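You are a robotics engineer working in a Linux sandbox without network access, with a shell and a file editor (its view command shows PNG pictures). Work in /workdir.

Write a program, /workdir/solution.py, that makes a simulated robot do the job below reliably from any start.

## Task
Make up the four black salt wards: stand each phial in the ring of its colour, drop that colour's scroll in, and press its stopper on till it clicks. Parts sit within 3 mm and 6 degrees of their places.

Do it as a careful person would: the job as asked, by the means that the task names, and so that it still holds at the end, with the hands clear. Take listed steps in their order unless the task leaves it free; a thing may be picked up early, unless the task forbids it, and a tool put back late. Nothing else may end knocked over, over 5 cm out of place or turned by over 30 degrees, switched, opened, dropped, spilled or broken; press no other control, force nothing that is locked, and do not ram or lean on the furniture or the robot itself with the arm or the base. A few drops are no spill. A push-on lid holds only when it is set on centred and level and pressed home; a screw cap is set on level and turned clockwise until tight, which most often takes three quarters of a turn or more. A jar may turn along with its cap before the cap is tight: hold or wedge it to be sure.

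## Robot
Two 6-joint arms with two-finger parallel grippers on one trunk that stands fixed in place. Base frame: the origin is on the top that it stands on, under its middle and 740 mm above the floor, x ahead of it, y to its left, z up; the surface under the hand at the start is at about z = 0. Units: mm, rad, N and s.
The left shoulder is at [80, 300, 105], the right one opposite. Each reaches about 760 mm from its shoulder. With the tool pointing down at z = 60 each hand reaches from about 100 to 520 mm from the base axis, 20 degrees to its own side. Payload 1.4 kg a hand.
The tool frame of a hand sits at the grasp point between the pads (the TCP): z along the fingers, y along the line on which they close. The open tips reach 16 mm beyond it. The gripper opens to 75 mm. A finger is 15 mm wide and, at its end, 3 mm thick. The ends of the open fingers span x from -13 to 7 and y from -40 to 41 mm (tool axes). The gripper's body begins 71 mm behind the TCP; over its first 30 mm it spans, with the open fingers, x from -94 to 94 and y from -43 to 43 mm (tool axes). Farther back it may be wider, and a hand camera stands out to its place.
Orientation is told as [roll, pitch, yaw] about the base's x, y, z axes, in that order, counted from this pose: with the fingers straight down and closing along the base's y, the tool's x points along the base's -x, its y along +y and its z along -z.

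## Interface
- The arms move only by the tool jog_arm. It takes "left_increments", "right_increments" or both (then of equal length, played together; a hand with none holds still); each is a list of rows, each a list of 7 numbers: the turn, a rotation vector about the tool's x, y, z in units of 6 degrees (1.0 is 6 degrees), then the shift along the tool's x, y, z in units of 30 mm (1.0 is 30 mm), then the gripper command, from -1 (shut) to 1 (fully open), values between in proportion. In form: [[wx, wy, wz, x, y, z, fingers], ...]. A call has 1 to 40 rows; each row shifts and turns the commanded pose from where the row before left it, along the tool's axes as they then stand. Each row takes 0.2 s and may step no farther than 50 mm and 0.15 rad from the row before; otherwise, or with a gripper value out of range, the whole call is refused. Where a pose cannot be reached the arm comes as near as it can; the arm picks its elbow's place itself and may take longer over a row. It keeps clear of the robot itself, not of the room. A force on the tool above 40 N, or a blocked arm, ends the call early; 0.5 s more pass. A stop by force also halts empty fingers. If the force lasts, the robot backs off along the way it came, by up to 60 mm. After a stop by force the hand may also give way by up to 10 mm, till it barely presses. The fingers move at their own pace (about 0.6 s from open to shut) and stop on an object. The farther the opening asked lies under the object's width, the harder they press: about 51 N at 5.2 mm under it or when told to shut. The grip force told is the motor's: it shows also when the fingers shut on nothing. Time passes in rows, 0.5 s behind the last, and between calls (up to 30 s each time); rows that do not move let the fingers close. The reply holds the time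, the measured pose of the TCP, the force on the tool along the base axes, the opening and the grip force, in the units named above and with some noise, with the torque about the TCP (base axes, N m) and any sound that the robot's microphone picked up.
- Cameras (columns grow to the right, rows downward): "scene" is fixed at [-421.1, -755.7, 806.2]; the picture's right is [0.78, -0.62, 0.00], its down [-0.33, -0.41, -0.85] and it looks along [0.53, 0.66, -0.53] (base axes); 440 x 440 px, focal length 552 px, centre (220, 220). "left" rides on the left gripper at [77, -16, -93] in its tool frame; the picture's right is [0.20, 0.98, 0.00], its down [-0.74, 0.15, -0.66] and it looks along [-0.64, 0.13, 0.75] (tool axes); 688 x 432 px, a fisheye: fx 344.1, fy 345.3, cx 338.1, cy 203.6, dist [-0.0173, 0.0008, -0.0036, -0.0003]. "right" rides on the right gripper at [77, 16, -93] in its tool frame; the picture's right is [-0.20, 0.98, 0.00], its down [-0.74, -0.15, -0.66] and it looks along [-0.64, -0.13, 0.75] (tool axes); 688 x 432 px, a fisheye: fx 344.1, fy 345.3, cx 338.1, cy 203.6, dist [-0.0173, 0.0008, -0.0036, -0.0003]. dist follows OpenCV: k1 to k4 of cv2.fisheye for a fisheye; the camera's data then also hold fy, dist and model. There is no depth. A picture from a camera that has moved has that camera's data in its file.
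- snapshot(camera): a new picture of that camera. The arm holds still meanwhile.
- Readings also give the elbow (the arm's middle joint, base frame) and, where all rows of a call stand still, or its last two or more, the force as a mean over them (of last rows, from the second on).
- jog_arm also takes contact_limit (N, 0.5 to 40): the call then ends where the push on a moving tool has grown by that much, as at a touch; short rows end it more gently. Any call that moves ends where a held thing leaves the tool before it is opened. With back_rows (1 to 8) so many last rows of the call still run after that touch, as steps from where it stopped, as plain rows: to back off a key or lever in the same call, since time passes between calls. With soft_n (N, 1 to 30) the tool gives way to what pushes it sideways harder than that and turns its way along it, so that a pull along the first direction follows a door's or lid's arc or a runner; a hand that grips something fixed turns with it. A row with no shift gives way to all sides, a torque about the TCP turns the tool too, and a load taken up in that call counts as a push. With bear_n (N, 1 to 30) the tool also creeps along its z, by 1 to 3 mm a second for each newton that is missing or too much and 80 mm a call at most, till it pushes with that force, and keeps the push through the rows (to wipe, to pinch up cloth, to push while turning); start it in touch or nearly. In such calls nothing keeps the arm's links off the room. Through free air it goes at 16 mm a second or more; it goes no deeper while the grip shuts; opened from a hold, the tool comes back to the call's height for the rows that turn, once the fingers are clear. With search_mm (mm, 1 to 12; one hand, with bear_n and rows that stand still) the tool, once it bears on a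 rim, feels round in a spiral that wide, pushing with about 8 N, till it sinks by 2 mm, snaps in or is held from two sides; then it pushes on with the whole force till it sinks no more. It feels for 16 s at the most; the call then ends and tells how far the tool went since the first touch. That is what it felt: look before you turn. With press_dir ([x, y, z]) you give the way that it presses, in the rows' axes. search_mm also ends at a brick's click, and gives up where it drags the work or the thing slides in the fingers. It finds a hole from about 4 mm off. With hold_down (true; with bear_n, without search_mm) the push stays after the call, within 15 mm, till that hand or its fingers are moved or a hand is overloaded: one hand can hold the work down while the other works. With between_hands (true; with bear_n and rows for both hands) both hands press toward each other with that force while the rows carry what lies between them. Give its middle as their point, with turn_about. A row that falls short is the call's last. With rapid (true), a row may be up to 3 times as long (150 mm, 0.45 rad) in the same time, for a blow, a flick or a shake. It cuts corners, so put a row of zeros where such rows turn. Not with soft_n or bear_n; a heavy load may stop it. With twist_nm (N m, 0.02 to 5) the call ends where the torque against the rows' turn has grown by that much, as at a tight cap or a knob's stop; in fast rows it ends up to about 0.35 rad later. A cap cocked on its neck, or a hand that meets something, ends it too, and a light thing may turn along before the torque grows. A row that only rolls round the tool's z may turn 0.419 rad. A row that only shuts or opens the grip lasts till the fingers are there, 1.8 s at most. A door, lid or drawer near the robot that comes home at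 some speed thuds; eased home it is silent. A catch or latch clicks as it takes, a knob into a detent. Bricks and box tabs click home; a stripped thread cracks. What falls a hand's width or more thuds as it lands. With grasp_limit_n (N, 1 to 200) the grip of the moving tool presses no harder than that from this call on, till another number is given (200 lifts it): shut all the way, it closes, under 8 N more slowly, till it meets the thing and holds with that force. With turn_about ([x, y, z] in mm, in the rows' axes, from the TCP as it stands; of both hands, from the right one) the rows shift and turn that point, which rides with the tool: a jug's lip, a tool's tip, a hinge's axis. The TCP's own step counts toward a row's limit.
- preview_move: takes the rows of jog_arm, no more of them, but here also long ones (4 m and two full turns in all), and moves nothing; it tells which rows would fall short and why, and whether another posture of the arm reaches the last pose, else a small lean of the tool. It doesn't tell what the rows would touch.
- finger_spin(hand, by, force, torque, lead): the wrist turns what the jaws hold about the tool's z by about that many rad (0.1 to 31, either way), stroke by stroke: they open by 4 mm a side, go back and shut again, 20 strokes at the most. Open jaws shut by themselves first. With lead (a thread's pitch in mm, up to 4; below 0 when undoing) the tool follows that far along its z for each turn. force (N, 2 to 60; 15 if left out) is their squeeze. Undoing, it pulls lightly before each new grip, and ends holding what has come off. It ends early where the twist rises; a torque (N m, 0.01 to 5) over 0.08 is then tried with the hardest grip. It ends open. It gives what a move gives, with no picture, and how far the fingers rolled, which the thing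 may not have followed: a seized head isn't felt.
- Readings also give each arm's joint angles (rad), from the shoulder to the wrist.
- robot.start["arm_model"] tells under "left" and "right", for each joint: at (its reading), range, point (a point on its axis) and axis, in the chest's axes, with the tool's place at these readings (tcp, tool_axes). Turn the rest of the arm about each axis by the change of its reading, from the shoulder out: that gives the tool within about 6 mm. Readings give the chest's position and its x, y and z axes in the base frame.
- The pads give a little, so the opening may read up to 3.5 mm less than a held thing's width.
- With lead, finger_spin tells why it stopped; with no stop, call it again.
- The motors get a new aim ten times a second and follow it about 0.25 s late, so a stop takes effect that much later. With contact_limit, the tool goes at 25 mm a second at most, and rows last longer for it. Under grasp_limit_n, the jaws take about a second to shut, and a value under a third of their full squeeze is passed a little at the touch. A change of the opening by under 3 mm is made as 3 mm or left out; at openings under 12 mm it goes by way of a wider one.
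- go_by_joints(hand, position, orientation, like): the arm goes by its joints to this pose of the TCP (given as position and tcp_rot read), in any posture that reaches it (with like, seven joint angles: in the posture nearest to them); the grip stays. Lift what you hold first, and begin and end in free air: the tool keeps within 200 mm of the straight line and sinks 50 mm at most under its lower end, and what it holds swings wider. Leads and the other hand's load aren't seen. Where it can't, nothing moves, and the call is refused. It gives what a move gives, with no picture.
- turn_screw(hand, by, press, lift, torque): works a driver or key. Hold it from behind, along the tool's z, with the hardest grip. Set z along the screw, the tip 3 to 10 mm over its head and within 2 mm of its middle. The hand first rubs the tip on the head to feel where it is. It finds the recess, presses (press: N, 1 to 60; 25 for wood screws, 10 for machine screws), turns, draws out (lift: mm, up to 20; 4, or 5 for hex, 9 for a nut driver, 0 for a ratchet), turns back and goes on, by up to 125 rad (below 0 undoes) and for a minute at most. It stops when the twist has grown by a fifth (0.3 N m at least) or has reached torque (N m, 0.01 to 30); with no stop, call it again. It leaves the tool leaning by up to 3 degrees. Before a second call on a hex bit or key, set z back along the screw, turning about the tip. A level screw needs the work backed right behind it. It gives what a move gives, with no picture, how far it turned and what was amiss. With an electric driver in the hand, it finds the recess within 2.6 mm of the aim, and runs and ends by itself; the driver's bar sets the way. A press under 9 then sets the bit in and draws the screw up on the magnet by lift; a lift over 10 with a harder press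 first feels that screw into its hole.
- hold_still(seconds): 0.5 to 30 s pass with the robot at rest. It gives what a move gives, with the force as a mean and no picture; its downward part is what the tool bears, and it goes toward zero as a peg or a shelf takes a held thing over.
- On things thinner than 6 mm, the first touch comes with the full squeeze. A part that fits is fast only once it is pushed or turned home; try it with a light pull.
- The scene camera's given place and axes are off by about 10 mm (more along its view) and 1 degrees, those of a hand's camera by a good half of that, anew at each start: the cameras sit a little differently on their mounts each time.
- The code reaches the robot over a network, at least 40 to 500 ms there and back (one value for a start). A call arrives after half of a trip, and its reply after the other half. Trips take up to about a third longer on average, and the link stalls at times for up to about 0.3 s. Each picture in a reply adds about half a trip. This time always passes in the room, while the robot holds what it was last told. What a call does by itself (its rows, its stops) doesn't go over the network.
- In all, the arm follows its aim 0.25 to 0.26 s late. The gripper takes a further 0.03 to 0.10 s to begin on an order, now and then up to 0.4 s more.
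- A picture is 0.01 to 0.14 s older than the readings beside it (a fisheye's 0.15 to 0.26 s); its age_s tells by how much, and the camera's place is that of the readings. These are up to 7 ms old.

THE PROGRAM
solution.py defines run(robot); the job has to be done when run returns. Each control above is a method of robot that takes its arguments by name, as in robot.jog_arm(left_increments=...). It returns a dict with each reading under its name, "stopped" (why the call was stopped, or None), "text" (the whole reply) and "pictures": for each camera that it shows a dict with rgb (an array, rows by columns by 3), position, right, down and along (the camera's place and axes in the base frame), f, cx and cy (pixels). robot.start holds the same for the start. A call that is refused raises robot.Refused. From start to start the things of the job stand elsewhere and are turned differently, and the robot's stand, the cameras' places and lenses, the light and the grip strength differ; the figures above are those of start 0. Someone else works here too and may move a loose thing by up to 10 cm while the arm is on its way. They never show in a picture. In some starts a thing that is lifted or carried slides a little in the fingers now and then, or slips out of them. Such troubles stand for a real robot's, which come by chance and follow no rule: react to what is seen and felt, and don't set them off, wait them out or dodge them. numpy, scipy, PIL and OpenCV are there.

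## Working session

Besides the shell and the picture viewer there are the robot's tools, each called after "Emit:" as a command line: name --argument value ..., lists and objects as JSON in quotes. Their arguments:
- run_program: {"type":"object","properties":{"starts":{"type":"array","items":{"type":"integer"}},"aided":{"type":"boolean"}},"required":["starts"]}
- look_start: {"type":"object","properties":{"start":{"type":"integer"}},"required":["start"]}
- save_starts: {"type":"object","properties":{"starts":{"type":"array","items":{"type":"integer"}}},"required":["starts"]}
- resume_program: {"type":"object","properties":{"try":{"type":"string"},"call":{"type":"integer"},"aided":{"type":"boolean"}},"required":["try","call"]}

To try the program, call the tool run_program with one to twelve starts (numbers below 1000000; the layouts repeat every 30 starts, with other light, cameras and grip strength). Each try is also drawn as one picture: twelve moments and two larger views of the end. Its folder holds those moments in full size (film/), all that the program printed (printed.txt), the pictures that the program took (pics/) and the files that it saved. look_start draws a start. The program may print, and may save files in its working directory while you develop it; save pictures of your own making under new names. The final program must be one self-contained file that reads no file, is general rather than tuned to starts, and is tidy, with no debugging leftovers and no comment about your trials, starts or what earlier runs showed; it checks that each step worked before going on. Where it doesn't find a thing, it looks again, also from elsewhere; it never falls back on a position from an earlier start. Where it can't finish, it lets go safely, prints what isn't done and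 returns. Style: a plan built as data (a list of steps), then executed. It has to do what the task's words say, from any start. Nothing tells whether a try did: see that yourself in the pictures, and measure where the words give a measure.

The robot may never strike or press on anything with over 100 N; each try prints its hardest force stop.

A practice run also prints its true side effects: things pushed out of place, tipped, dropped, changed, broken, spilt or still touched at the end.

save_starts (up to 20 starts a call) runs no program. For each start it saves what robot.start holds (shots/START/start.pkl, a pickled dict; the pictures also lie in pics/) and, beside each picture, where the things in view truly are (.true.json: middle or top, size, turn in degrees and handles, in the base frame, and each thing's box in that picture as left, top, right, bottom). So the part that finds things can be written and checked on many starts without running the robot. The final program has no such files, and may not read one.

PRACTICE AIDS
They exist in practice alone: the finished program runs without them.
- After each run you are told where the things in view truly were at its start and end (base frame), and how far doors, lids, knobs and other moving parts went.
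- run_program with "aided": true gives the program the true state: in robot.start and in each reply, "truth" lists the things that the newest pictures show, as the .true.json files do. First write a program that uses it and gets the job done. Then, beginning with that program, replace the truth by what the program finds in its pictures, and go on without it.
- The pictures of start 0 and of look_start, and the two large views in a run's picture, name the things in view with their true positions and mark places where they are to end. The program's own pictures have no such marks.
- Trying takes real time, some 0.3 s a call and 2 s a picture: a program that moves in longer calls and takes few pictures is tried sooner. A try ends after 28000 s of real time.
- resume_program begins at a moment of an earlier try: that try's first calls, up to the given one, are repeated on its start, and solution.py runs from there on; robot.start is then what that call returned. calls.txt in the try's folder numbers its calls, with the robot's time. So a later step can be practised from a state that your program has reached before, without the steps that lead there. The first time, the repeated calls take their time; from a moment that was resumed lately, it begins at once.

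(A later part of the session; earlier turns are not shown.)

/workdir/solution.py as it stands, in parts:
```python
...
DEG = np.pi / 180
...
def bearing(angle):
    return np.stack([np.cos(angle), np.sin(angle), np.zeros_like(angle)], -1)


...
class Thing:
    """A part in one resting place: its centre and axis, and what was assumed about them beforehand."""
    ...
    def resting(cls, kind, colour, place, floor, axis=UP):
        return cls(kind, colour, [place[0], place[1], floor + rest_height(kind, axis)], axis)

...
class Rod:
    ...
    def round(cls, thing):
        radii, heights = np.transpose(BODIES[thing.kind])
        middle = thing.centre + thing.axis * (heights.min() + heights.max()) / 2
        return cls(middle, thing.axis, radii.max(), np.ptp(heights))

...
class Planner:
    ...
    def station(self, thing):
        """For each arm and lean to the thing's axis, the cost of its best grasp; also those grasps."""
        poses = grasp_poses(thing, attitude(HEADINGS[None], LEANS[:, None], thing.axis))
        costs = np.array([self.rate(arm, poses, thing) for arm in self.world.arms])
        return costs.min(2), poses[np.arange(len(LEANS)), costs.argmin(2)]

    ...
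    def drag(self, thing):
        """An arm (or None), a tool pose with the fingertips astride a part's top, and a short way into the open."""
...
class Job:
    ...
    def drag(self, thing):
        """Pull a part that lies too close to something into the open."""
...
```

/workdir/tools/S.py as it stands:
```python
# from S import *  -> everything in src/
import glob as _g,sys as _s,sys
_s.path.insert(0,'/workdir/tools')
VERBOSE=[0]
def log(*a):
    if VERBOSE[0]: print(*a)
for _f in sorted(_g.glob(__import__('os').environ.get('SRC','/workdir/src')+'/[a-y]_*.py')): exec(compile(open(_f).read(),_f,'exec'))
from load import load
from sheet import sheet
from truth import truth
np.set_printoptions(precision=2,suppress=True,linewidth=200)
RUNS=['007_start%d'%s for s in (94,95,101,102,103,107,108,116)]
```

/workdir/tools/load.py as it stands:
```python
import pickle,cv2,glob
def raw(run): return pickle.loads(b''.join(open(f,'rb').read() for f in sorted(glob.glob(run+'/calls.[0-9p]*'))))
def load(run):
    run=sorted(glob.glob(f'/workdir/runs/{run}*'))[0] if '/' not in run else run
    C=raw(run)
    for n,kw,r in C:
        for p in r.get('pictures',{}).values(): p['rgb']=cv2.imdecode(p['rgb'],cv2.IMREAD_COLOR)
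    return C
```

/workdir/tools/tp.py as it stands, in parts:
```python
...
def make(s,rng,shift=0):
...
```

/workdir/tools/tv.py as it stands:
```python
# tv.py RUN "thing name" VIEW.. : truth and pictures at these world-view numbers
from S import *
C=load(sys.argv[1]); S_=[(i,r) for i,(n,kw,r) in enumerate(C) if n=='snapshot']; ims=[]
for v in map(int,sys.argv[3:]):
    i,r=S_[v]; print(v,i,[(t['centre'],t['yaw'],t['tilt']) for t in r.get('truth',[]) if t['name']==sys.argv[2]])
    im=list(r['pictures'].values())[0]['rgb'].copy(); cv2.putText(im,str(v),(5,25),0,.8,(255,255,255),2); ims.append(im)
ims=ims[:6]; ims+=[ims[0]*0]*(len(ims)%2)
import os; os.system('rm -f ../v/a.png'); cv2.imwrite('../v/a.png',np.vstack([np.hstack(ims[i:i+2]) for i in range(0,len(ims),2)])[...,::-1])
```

View /workdir/v/a.png

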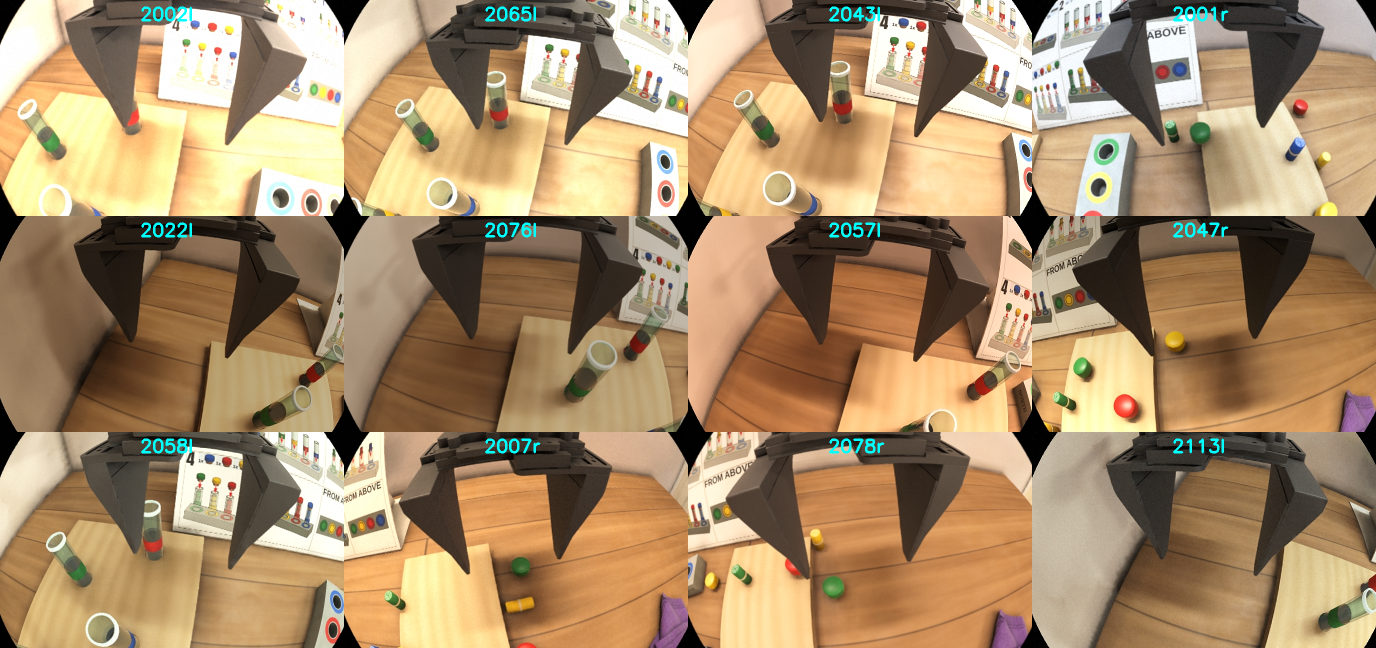

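Emit:
run_program --starts '[2002,2022,2057,2001,2065,2076,2007,2058]' --aided true

```text
start 2002: the program ran to its end; ended at 1722 s after 764 calls; force stops 0; side effects: none; picture: runs/038_start2002/film.png
truly, at the start (base frame, mm): soapstone holder middle [352.0, 85.0, 16.0], turned 77.0 degrees; green phial middle [386.0, 450.0, 54.0], turned -91.0 degrees; green scroll middle [398.0, -62.0, 18.0], turned 67.0 degrees; yellow phial middle [254.0, 452.0, 54.0], turned -91.0 degrees; yellow scroll middle [357.0, -103.0, 36.0], turned -146.0 degrees; red phial middle [451.0, 359.0, 54.0], turned -91.0 degrees; red scroll middle [192.0, -82.0, 18.0], turned 77.0 degrees; blue phial middle [319.0, 361.0, 54.0], turned -91.0 degrees; blue scroll middle [455.0, -275.0, 18.0], turned 114.0 degrees; green stopper middle [333.0, -281.0, 12.0], turned 85.0 degrees; yellow stopper middle [380.0, -146.0, 30.0], turned -113.0 degrees; red stopper middle [471.0, -127.0, 30.0], turned -116.0 degrees; blue stopper middle [168.0, -159.0, 12.0], turned -61.0 degrees; phial board middle [354.0, 410.0, 9.0], turned -91.0 degrees; stopper board middle [360.0, -159.0, 9.0], turned -90.0 degrees; ward set leaflet middle [630.0, 131.0, 133.0], turned -89.0 degrees
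truly, at the end (base frame, mm): soapstone holder middle [352.0, 85.0, 16.0], turned 77.0 degrees; green phial middle [334.0, 6.0, 60.0], turned -163.0 degrees; green scroll middle [334.0, 6.0, 80.0], turned 73.0 degrees; yellow phial middle [254.0, 452.0, 54.0], turned -91.0 degrees; yellow scroll middle [357.0, -103.0, 36.0], turned -146.0 degrees; red phial middle [357.0, 112.0, 60.0], turned -171.0 degrees; red scroll middle [357.0, 112.0, 80.0], turned 111.0 degrees; blue phial middle [369.0, 165.0, 60.0], turned 177.0 degrees; blue scroll middle [368.0, 163.0, 80.0], turned 162.0 degrees; green stopper middle [334.0, 6.0, 113.0], turned 126.0 degrees; yellow stopper middle [380.0, -146.0, 30.0], turned -113.0 degrees; red stopper middle [357.0, 112.0, 113.0], turned -93.0 degrees; blue stopper middle [369.0, 165.0, 113.0], turned 6.0 degrees; purple t-shirt middle [190.0, -490.0, 26.0], its own corners (two of the hem, then the upper outer ends) [[102.0, -443.0, 2.0], [218.0, -561.0, 2.0], [237.0, -539.0, 16.0], [168.0, -416.0, 1.0]], the middle of its top edge [297.0, -554.0, 8.0], 20% lying open; phial board middle [354.0, 410.0, 9.0], turned -91.0 degrees; stopper board middle [360.0, -159.0, 9.0], turned -90.0 degrees
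setback: the yellow phial is nowhere to be seen
setback: the yellow phial is nowhere to be seen
setback: the yellow phial is nowhere to be seen
setback: the yellow phial is not where it seemed
setback: the yellow phial is not where it seemed
setback: the yellow phial is nowhere to be seen
setback: the yellow phial is nowhere to be seen
not done: stand the yellow phial
not done: drop the yellow scroll
not done: press the yellow stopper

start 2022: the program ran to its end; ended at 654 s after 347 calls; force stops 0; side effects: none; picture: runs/038_start2022/film.png
truly, at the start (base frame, mm): soapstone holder middle [388.0, -162.0, 16.0], turned 83.0 degrees; green phial middle [374.0, 170.0, 54.0], turned -86.0 degrees; green scroll middle [421.0, -506.0, 36.0], turned -34.0 degrees; yellow phial middle [243.0, 162.0, 54.0], turned -86.0 degrees; yellow scroll middle [439.0, -466.0, 36.0], turned -80.0 degrees; red phial middle [446.0, 84.0, 54.0], turned -86.0 degrees; red scroll middle [206.0, -361.0, 18.0], turned -144.0 degrees; blue phial middle [314.0, 76.0, 54.0], turned -86.0 degrees; blue scroll middle [420.0, -349.0, 18.0], turned 135.0 degrees; green stopper middle [395.0, -570.0, 12.0], turned 78.0 degrees; yellow stopper middle [308.0, -364.0, 12.0], turned -56.0 degrees; red stopper middle [460.0, -556.0, 13.0], turned -3.0 degrees; blue stopper middle [196.0, -558.0, 12.0], turned -84.0 degrees; phial board middle [345.0, 128.0, 9.0], turned -86.0 degrees; stopper board middle [360.0, -459.0, 9.0], turned -90.0 degrees; purple t-shirt middle [190.0, -790.0, 26.0], its own corners (two of the hem, then the upper outer ends) [[102.0, -743.0, 2.0], [218.0, -861.0, 2.0], [237.0, -839.0, 16.0], [168.0, -716.0, 1.0]], the middle of its top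 edge [297.0, -854.0, 8.0], 20% lying open
truly, at the end (base frame, mm): soapstone holder middle [388.0, -162.0, 16.0], turned 83.0 degrees; green phial middle [379.0, -242.0, 60.0], turned -158.0 degrees; green scroll middle [378.0, -241.0, 80.0], turned 43.0 degrees; yellow phial middle [385.0, -188.0, 60.0], turned -128.0 degrees; yellow scroll middle [386.0, -187.0, 80.0], turned -39.0 degrees; red phial middle [392.0, -135.0, 60.0], turned -98.0 degrees; red scroll middle [391.0, -136.0, 80.0], turned -149.0 degrees; blue phial middle [397.0, -81.0, 60.0], turned -87.0 degrees; blue scroll middle [397.0, -81.0, 80.0], turned 177.0 degrees; green stopper middle [379.0, -242.0, 113.0], turned 120.0 degrees; yellow stopper middle [385.0, -188.0, 113.0], turned 52.0 degrees; red stopper middle [392.0, -135.0, 113.0], turned 76.0 degrees; blue stopper middle [397.0, -81.0, 113.0], turned 50.0 degrees; phial board middle [345.0, 128.0, 9.0], turned -86.0 degrees; stopper board middle [360.0, -459.0, 9.0], turned -90.0 degrees; ward set leaflet middle [617.0, -184.0, 133.0], turned -90.0 degrees
setback: the green scroll is not where it seemed
setback: the green scroll is not where it seemed
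setback: the right arm stopped short: stopped in row 14 (right hand): the held thing left the tool; the commanded pose is now the measured one

start 2057: the program ran to its end; ended at 776 s after 392 calls; force stops 0; side effects: none; picture: runs/038_start2057/film.png
truly, at the start (base frame, mm): soapstone holder middle [328.0, -29.0, 16.0], turned -164.0 degrees; green phial middle [342.0, 231.0, 54.0], turned -90.0 degrees; green scroll middle [272.0, -475.0, 8.0], turned -7.0 degrees; yellow phial middle [210.0, 231.0, 54.0], turned -90.0 degrees; yellow scroll middle [306.0, -389.0, 36.0], turned 108.0 degrees; red phial middle [408.0, 141.0, 54.0], turned -90.0 degrees; red scroll middle [228.0, -244.0, 18.0], turned -41.0 degrees; blue phial middle [276.0, 141.0, 54.0], turned -90.0 degrees; blue scroll middle [265.0, -375.0, 36.0], turned -103.0 degrees; green stopper middle [333.0, -287.0, 13.0], turned 28.0 degrees; yellow stopper middle [405.0, -290.0, 13.0], turned 175.0 degrees; red stopper middle [232.0, -466.0, 12.0], turned 7.0 degrees; blue stopper middle [121.0, -450.0, 12.0], turned 116.0 degrees; phial board middle [310.0, 191.0, 9.0], turned -90.0 degrees; stopper board middle [296.0, -380.0, 9.0], turned -97.0 degrees; ward set leaflet middle [577.0, -86.0, 133.0], turned -89.0 degrees
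truly, at the end (base frame, mm): soapstone holder middle [328.0, -29.0, 16.0], turned -164.0 degrees; green phial middle [406.0, -7.0, 60.0], turned -120.0 degrees; green scroll middle [406.0, -8.0, 80.0], turned 168.0 degrees; yellow phial middle [354.0, -22.0, 60.0], turned -26.0 degrees; yellow scroll middle [353.0, -23.0, 80.0], turned 179.0 degrees; red phial middle [301.0, -37.0, 60.0], turned -132.0 degrees; red scroll middle [301.0, -36.0, 80.0], turned -63.0 degrees; blue phial middle [251.0, -52.0, 60.0], turned -114.0 degrees; blue scroll middle [251.0, -51.0, 80.0], turned -2.0 degrees; green stopper middle [406.0, -7.0, 113.0], turned 48.0 degrees; yellow stopper middle [354.0, -22.0, 113.0], turned 176.0 degrees; red stopper middle [301.0, -37.0, 113.0], turned 139.0 degrees; blue stopper middle [251.0, -52.0, 113.0], turned 78.0 degrees; stopper board middle [296.0, -380.0, 9.0], turned -97.0 degrees; phial board middle [310.0, 191.0, 9.0], turned -90.0 degrees; ward set leaflet middle [577.0, -86.0, 133.0], turned -89.0 degrees
setback: the right arm stopped short: stopped in row 31 (right hand): the held thing left the tool; the commanded pose is now the measured one

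start 2001: the program ran to its end; ended at 530 s after 351 calls; force stops 0; side effects: none; picture: runs/038_start2001/film.png
truly, at the start (base frame, mm): soapstone holder middle [358.0, -145.0, 16.0], turned 177.0 degrees; green phial middle [385.0, 244.0, 54.0], turned -89.0 degrees; green scroll middle [472.0, -245.0, 18.0], turned 10.0 degrees; yellow phial middle [253.0, 243.0, 54.0], turned -89.0 degrees; yellow scroll middle [381.0, -445.0, 18.0], turned -64.0 degrees; red phial middle [452.0, 155.0, 54.0], turned -89.0 degrees; red scroll middle [240.0, -271.0, 18.0], turned 49.0 degrees; blue phial middle [320.0, 153.0, 54.0], turned -89.0 degrees; blue scroll middle [403.0, -400.0, 36.0], turned 3.0 degrees; green stopper middle [454.0, -285.0, 30.0], turned 91.0 degrees; yellow stopper middle [310.0, -413.0, 30.0], turned 19.0 degrees; red stopper middle [491.0, -466.0, 12.0], turned -146.0 degrees; blue stopper middle [263.0, -360.0, 30.0], turned 8.0 degrees; stopper board middle [360.0, -359.0, 9.0], turned -90.0 degrees; phial board middle [354.0, 204.0, 9.0], turned -89.0 degrees; ward set leaflet middle [627.0, -84.0, 133.0], turned -89.0 degrees
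truly, at the end (base frame, mm): soapstone holder middle [358.0, -145.0, 16.0], turned 177.0 degrees; green phial middle [439.0, -149.0, 60.0], turned -101.0 degrees; green scroll middle [438.0, -148.0, 80.0], turned -3.0 degrees; yellow phial middle [385.0, -146.0, 60.0], turned -119.0 degrees; yellow scroll middle [387.0, -147.0, 80.0], turned -9.0 degrees; red phial middle [332.0, -144.0, 60.0], turned -126.0 degrees; red scroll middle [333.0, -144.0, 80.0], turned 19.0 degrees; blue phial middle [277.0, -141.0, 60.0], turned -89.0 degrees; blue scroll middle [277.0, -142.0, 80.0], turned 89.0 degrees; green stopper middle [439.0, -149.0, 113.0], turned 103.0 degrees; yellow stopper middle [385.0, -146.0, 113.0], turned 61.0 degrees; red stopper middle [332.0, -144.0, 113.0], turned -110.0 degrees; blue stopper middle [277.0, -141.0, 113.0], turned 21.0 degrees; phial board middle [354.0, 204.0, 9.0], turned -89.0 degrees; stopper board middle [360.0, -359.0, 9.0], turned -90.0 degrees
setback: the right arm stopped short: stopped in row 7 (right hand): the held thing left the tool; the commanded pose is now the measured one
setback: the red stopper is not where it seemed

start 2065: the program ran to its end; ended at 1412 s after 699 calls; force stops 0; side effects: none; picture: runs/038_start2065/film.png
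truly, at the start (base frame, mm): soapstone holder middle [352.0, 71.0, 16.0], turned -5.0 degrees; green phial middle [392.0, 431.0, 54.0], turned -90.0 degrees; green scroll middle [358.0, -94.0, 36.0], turned -96.0 degrees; yellow phial middle [260.0, 431.0, 54.0], turned -90.0 degrees; yellow scroll middle [436.0, -246.0, 18.0], turned -150.0 degrees; red phial middle [458.0, 341.0, 54.0], turned -90.0 degrees; red scroll middle [274.0, -102.0, 36.0], turned -81.0 degrees; blue phial middle [326.0, 341.0, 54.0], turned -90.0 degrees; blue scroll middle [437.0, -69.0, 18.0], turned -134.0 degrees; green stopper middle [366.0, -141.0, 30.0], turned -137.0 degrees; yellow stopper middle [383.0, -279.0, 12.0], turned 162.0 degrees; red stopper middle [549.0, -162.0, 12.0], turned -34.0 degrees; phial board middle [360.0, 391.0, 9.0], turned -90.0 degrees; stopper board middle [360.0, -159.0, 9.0], turned -90.0 degrees; ward set leaflet middle [617.0, 116.0, 133.0], turned -90.0 degrees; purple t-shirt middle [190.0, -490.0, 26.0], its own corners (two of the hem, then the upper outer ends) [[102.0, -443.0, 2.0], [218.0, -561.0, 2.0], [237.0, -539.0, 16.0], [168.0, -416.0, 1.0]], the middle of its top edge [297.0, -554.0, 8.0], 20% lying open
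truly, at the end (base frame, mm): soapstone holder middle [352.0, 71.0, 16.0], turned -5.0 degrees; green phial middle [271.0, 79.0, 60.0], turned -157.0 degrees; green scroll middle [273.0, 78.0, 80.0], turned -84.0 degrees; yellow phial middle [325.0, 73.0, 60.0], turned -157.0 degrees; yellow scroll middle [326.0, 72.0, 80.0], turned -95.0 degrees; red phial middle [379.0, 69.0, 60.0], turned -138.0 degrees; red scroll middle [378.0, 69.0, 80.0], turned -47.0 degrees; blue phial middle [433.0, 64.0, 60.0], turned -132.0 degrees; blue scroll middle [433.0, 65.0, 80.0], turned -117.0 degrees; green stopper middle [271.0, 79.0, 113.0], turned -102.0 degrees; yellow stopper middle [325.0, 73.0, 113.0], turned -156.0 degrees; red stopper middle [379.0, 69.0, 113.0], turned 151.0 degrees; blue stopper middle [137.0, -270.0, 12.0], turned -55.0 degrees; phial board middle [360.0, 391.0, 9.0], turned -90.0 degrees; purple t-shirt middle [190.0, -490.0, 26.0], its own corners (two of the hem, then the upper outer ends) [[102.0, -443.0, 2.0], [218.0, -561.0, 2.0], [237.0, -539.0, 16.0], [168.0, -416.0, 1.0]], the middle of its top edge [297.0, -554.0, 8.0], 20% lying open; stopper board middle [360.0, -159.0, 9.0], turned -90.0 degrees
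setback: the blue stopper is not where it seemed
setback: no grasp brings the blue stopper to its place
setback: no grasp brings the blue stopper to its place
setback: no grasp brings the blue stopper to its place
setback: no grasp brings the blue stopper to its place
setback: no grasp brings the blue stopper to its place
setback: no grasp brings the blue stopper to its place
setback: no grasp brings the blue stopper to its place
setback: no grasp brings the blue stopper to its place
setback: no grasp brings the blue stopper to its place
setback: no grasp brings the blue stopper to its place
setback: no grasp brings the blue stopper to its place
setback: no grasp brings the blue stopper to its place
setback: no grasp brings the blue stopper to its place
setback: no grasp brings the blue stopper to its place
setback: no grasp brings the blue stopper to its place
setback: no grasp brings the blue stopper to its place
setback: no grasp brings the blue stopper to its place
setback: no grasp brings the blue stopper to its place
setback: no grasp brings the blue stopper to its place
not done: press the blue stopper

start 2076: the program ran to its end; ended at 716 s after 345 calls; force stops 0; side effects: none; picture: runs/038_start2076/film.png
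truly, at the start (base frame, mm): soapstone holder middle [349.0, -98.0, 16.0], turned 25.0 degrees; green phial middle [390.0, 230.0, 54.0], turned -91.0 degrees; green scroll middle [479.0, -489.0, 18.0], turned -83.0 degrees; yellow phial middle [258.0, 233.0, 54.0], turned -91.0 degrees; yellow scroll middle [467.0, -250.0, 18.0], turned 52.0 degrees; red phial middle [454.0, 139.0, 54.0], turned -91.0 degrees; red scroll middle [157.0, -235.0, 18.0], turned 93.0 degrees; blue phial middle [322.0, 142.0, 54.0], turned -91.0 degrees; blue scroll middle [353.0, -463.0, 18.0], turned -155.0 degrees; green stopper middle [317.0, -245.0, 12.0], turned 150.0 degrees; yellow stopper middle [423.0, -260.0, 12.0], turned 78.0 degrees; red stopper middle [387.0, -338.0, 30.0], turned 93.0 degrees; blue stopper middle [211.0, -482.0, 12.0], turned 9.0 degrees; stopper board middle [360.0, -359.0, 9.0], turned -90.0 degrees; phial board middle [357.0, 191.0, 9.0], turned -91.0 degrees; ward set leaflet middle [632.0, -74.0, 133.0], turned -90.0 degrees
truly, at the end (base frame, mm): soapstone holder middle [349.0, -98.0, 16.0], turned 25.0 degrees; green phial middle [276.0, -133.0, 60.0], turned -139.0 degrees; green scroll middle [278.0, -133.0, 80.0], turned -17.0 degrees; yellow phial middle [325.0, -110.0, 60.0], turned -169.0 degrees; yellow scroll middle [324.0, -110.0, 80.0], turned 76.0 degrees; red phial middle [374.0, -87.0, 60.0], turned -121.0 degrees; red scroll middle [373.0, -86.0, 80.0], turned 153.0 degrees; blue phial middle [422.0, -63.0, 60.0], turned -166.0 degrees; blue scroll middle [422.0, -64.0, 80.0], turned -89.0 degrees; green stopper middle [276.0, -133.0, 113.0], turned 180.0 degrees; yellow stopper middle [325.0, -110.0, 113.0], turned 54.0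 degrees; red stopper middle [374.0, -87.0, 113.0], turned 129.0 degrees; blue stopper middle [422.0, -63.0, 113.0], turned 81.0 degrees; stopper board middle [360.0, -359.0, 9.0], turned -90.0 degrees; phial board middle [357.0, 191.0, 9.0], turned -91.0 degrees; purple t-shirt middle [190.0, -690.0, 26.0], its own corners (two of the hem, then the upper outer ends) [[102.0, -643.0, 2.0], [218.0, -761.0, 2.0], [237.0, -739.0, 16.0], [168.0, -616.0, 1.0]], the middle of its top edge [297.0, -754.0, 8.0], 20% lying open

start 2007: the program ran to its end; ended at 612 s after 346 calls; force stops 0; side effects: none; picture: runs/038_start2007/film.png
truly, at the start (base frame, mm): soapstone holder middle [305.0, 83.0, 16.0], turned 47.0 degrees; green phial middle [390.0, 394.0, 54.0], turned -90.0 degrees; green scroll middle [407.0, -129.0, 36.0], turned -158.0 degrees; yellow phial middle [258.0, 394.0, 54.0], turned -90.0 degrees; yellow scroll middle [390.0, -301.0, 8.0], turned 1.0 degrees; red phial middle [455.0, 303.0, 54.0], turned -90.0 degrees; red scroll middle [208.0, -107.0, 8.0], turned -178.0 degrees; blue phial middle [323.0, 304.0, 54.0], turned -90.0 degrees; blue scroll middle [332.0, -85.0, 18.0], turned 138.0 degrees; green stopper middle [444.0, -314.0, 12.0], turned -56.0 degrees; yellow stopper middle [328.0, -142.0, 30.0], turned 119.0 degrees; red stopper middle [324.0, -294.0, 12.0], turned -21.0 degrees; blue stopper middle [253.0, -215.0, 30.0], turned 128.0 degrees; phial board middle [358.0, 354.0, 9.0], turned -90.0 degrees; stopper board middle [348.0, -202.0, 9.0], turned -89.0 degrees; ward set leaflet middle [628.0, 110.0, 133.0], turned -91.0 degrees
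truly, at the end (base frame, mm): soapstone holder middle [305.0, 83.0, 16.0], turned 47.0 degrees; green phial middle [250.0, 24.0, 60.0], turned -169.0 degrees; green scroll middle [249.0, 23.0, 80.0], turned -122.0 degrees; yellow phial middle [287.0, 64.0, 60.0], turned 150.0 degrees; yellow scroll middle [288.0, 65.0, 80.0], turned 135.0 degrees; red phial middle [324.0, 103.0, 60.0], turned -126.0 degrees; red scroll middle [323.0, 102.0, 80.0], turned 152.0 degrees; blue phial middle [360.0, 143.0, 60.0], turned -76.0 degrees; blue scroll middle [358.0, 144.0, 80.0], turned 141.0 degrees; green stopper middle [250.0, 24.0, 113.0], turned 4.0 degrees; yellow stopper middle [287.0, 64.0, 113.0], turned 137.0 degrees; red stopper middle [324.0, 103.0, 113.0], turned 116.0 degrees; blue stopper middle [360.0, 143.0, 113.0], turned 147.0 degrees; phial board middle [358.0, 354.0, 9.0], turned -90.0 degrees; stopper board middle [348.0, -202.0, 9.0], turned -89.0 degrees; purple t-shirt middle [190.0, -540.0, 26.0], its own corners (two of the hem, then the upper outer ends) [[102.0, -493.0, 2.0], [218.0, -611.0, 2.0], [237.0, -589.0, 16.0], [168.0, -466.0, 1.0]], the middle of its top edge [297.0, -604.0, 8.0], 20% lying open

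start 2058: the program ran to its end; ended at 694 s after 362 calls; force stops 0; side effects: none; picture: runs/038_start2058/film.png
truly, at the start (base frame, mm): soapstone holder middle [329.0, 61.0, 16.0], turned -26.0 degrees; green phial middle [392.0, 431.0, 54.0], turned -90.0 degrees; green scroll middle [482.0, -265.0, 36.0], turned -116.0 degrees; yellow phial middle [260.0, 431.0, 54.0], turned -90.0 degrees; yellow scroll middle [396.0, -316.0, 8.0], turned -6.0 degrees; red phial middle [458.0, 341.0, 54.0], turned -90.0 degrees; red scroll middle [302.0, -133.0, 36.0], turned -23.0 degrees; blue phial middle [326.0, 341.0, 54.0], turned -90.0 degrees; blue scroll middle [494.0, -200.0, 36.0], turned 135.0 degrees; green stopper middle [557.0, -350.0, 12.0], turned -107.0 degrees; yellow stopper middle [399.0, -113.0, 13.0], turned -12.0 degrees; red stopper middle [452.0, -153.0, 30.0], turned 171.0 degrees; blue stopper middle [195.0, -180.0, 12.0], turned 17.0 degrees; stopper board middle [427.0, -219.0, 9.0], turned -96.0 degrees; phial board middle [360.0, 391.0, 9.0], turned -90.0 degrees; ward set leaflet middle [617.0, 116.0, 133.0], turned -90.0 degrees
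truly, at the end (base frame, mm): soapstone holder middle [329.0, 62.0, 16.0], turned -26.0 degrees; green phial middle [257.0, 98.0, 60.0], turned -164.0 degrees; green scroll middle [256.0, 96.0, 80.0], turned -61.0 degrees; yellow phial middle [306.0, 74.0, 60.0], turned -179.0 degrees; yellow scroll middle [305.0, 74.0, 80.0], turned 87.0 degrees; red phial middle [354.0, 50.0, 60.0], turned -131.0 degrees; red scroll middle [354.0, 50.0, 80.0], turned -5.0 degrees; blue phial middle [402.0, 25.0, 60.0], turned -127.0 degrees; blue scroll middle [401.0, 23.0, 80.0], turned 166.0 degrees; green stopper middle [257.0, 98.0, 113.0], turned -174.0 degrees; yellow stopper middle [306.0, 74.0, 113.0], turned -7.0 degrees; red stopper middle [354.0, 50.0, 113.0], turned -165.0 degrees; blue stopper middle [402.0, 25.0, 113.0], turned 47.0 degrees; phial board middle [360.0, 391.0, 9.0], turned -90.0 degrees; purple t-shirt middle [190.0, -490.0, 26.0], its own corners (two of the hem, then the upper outer ends) [[102.0, -443.0, 2.0], [218.0, -561.0, 2.0], [237.0, -539.0, 16.0], [168.0, -416.0, 1.0]], the middle of its top edge [297.0, -554.0, 8.0], 20% lying open; stopper board middle [427.0, -219.0, 9.0], turned -96.0 degrees
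```

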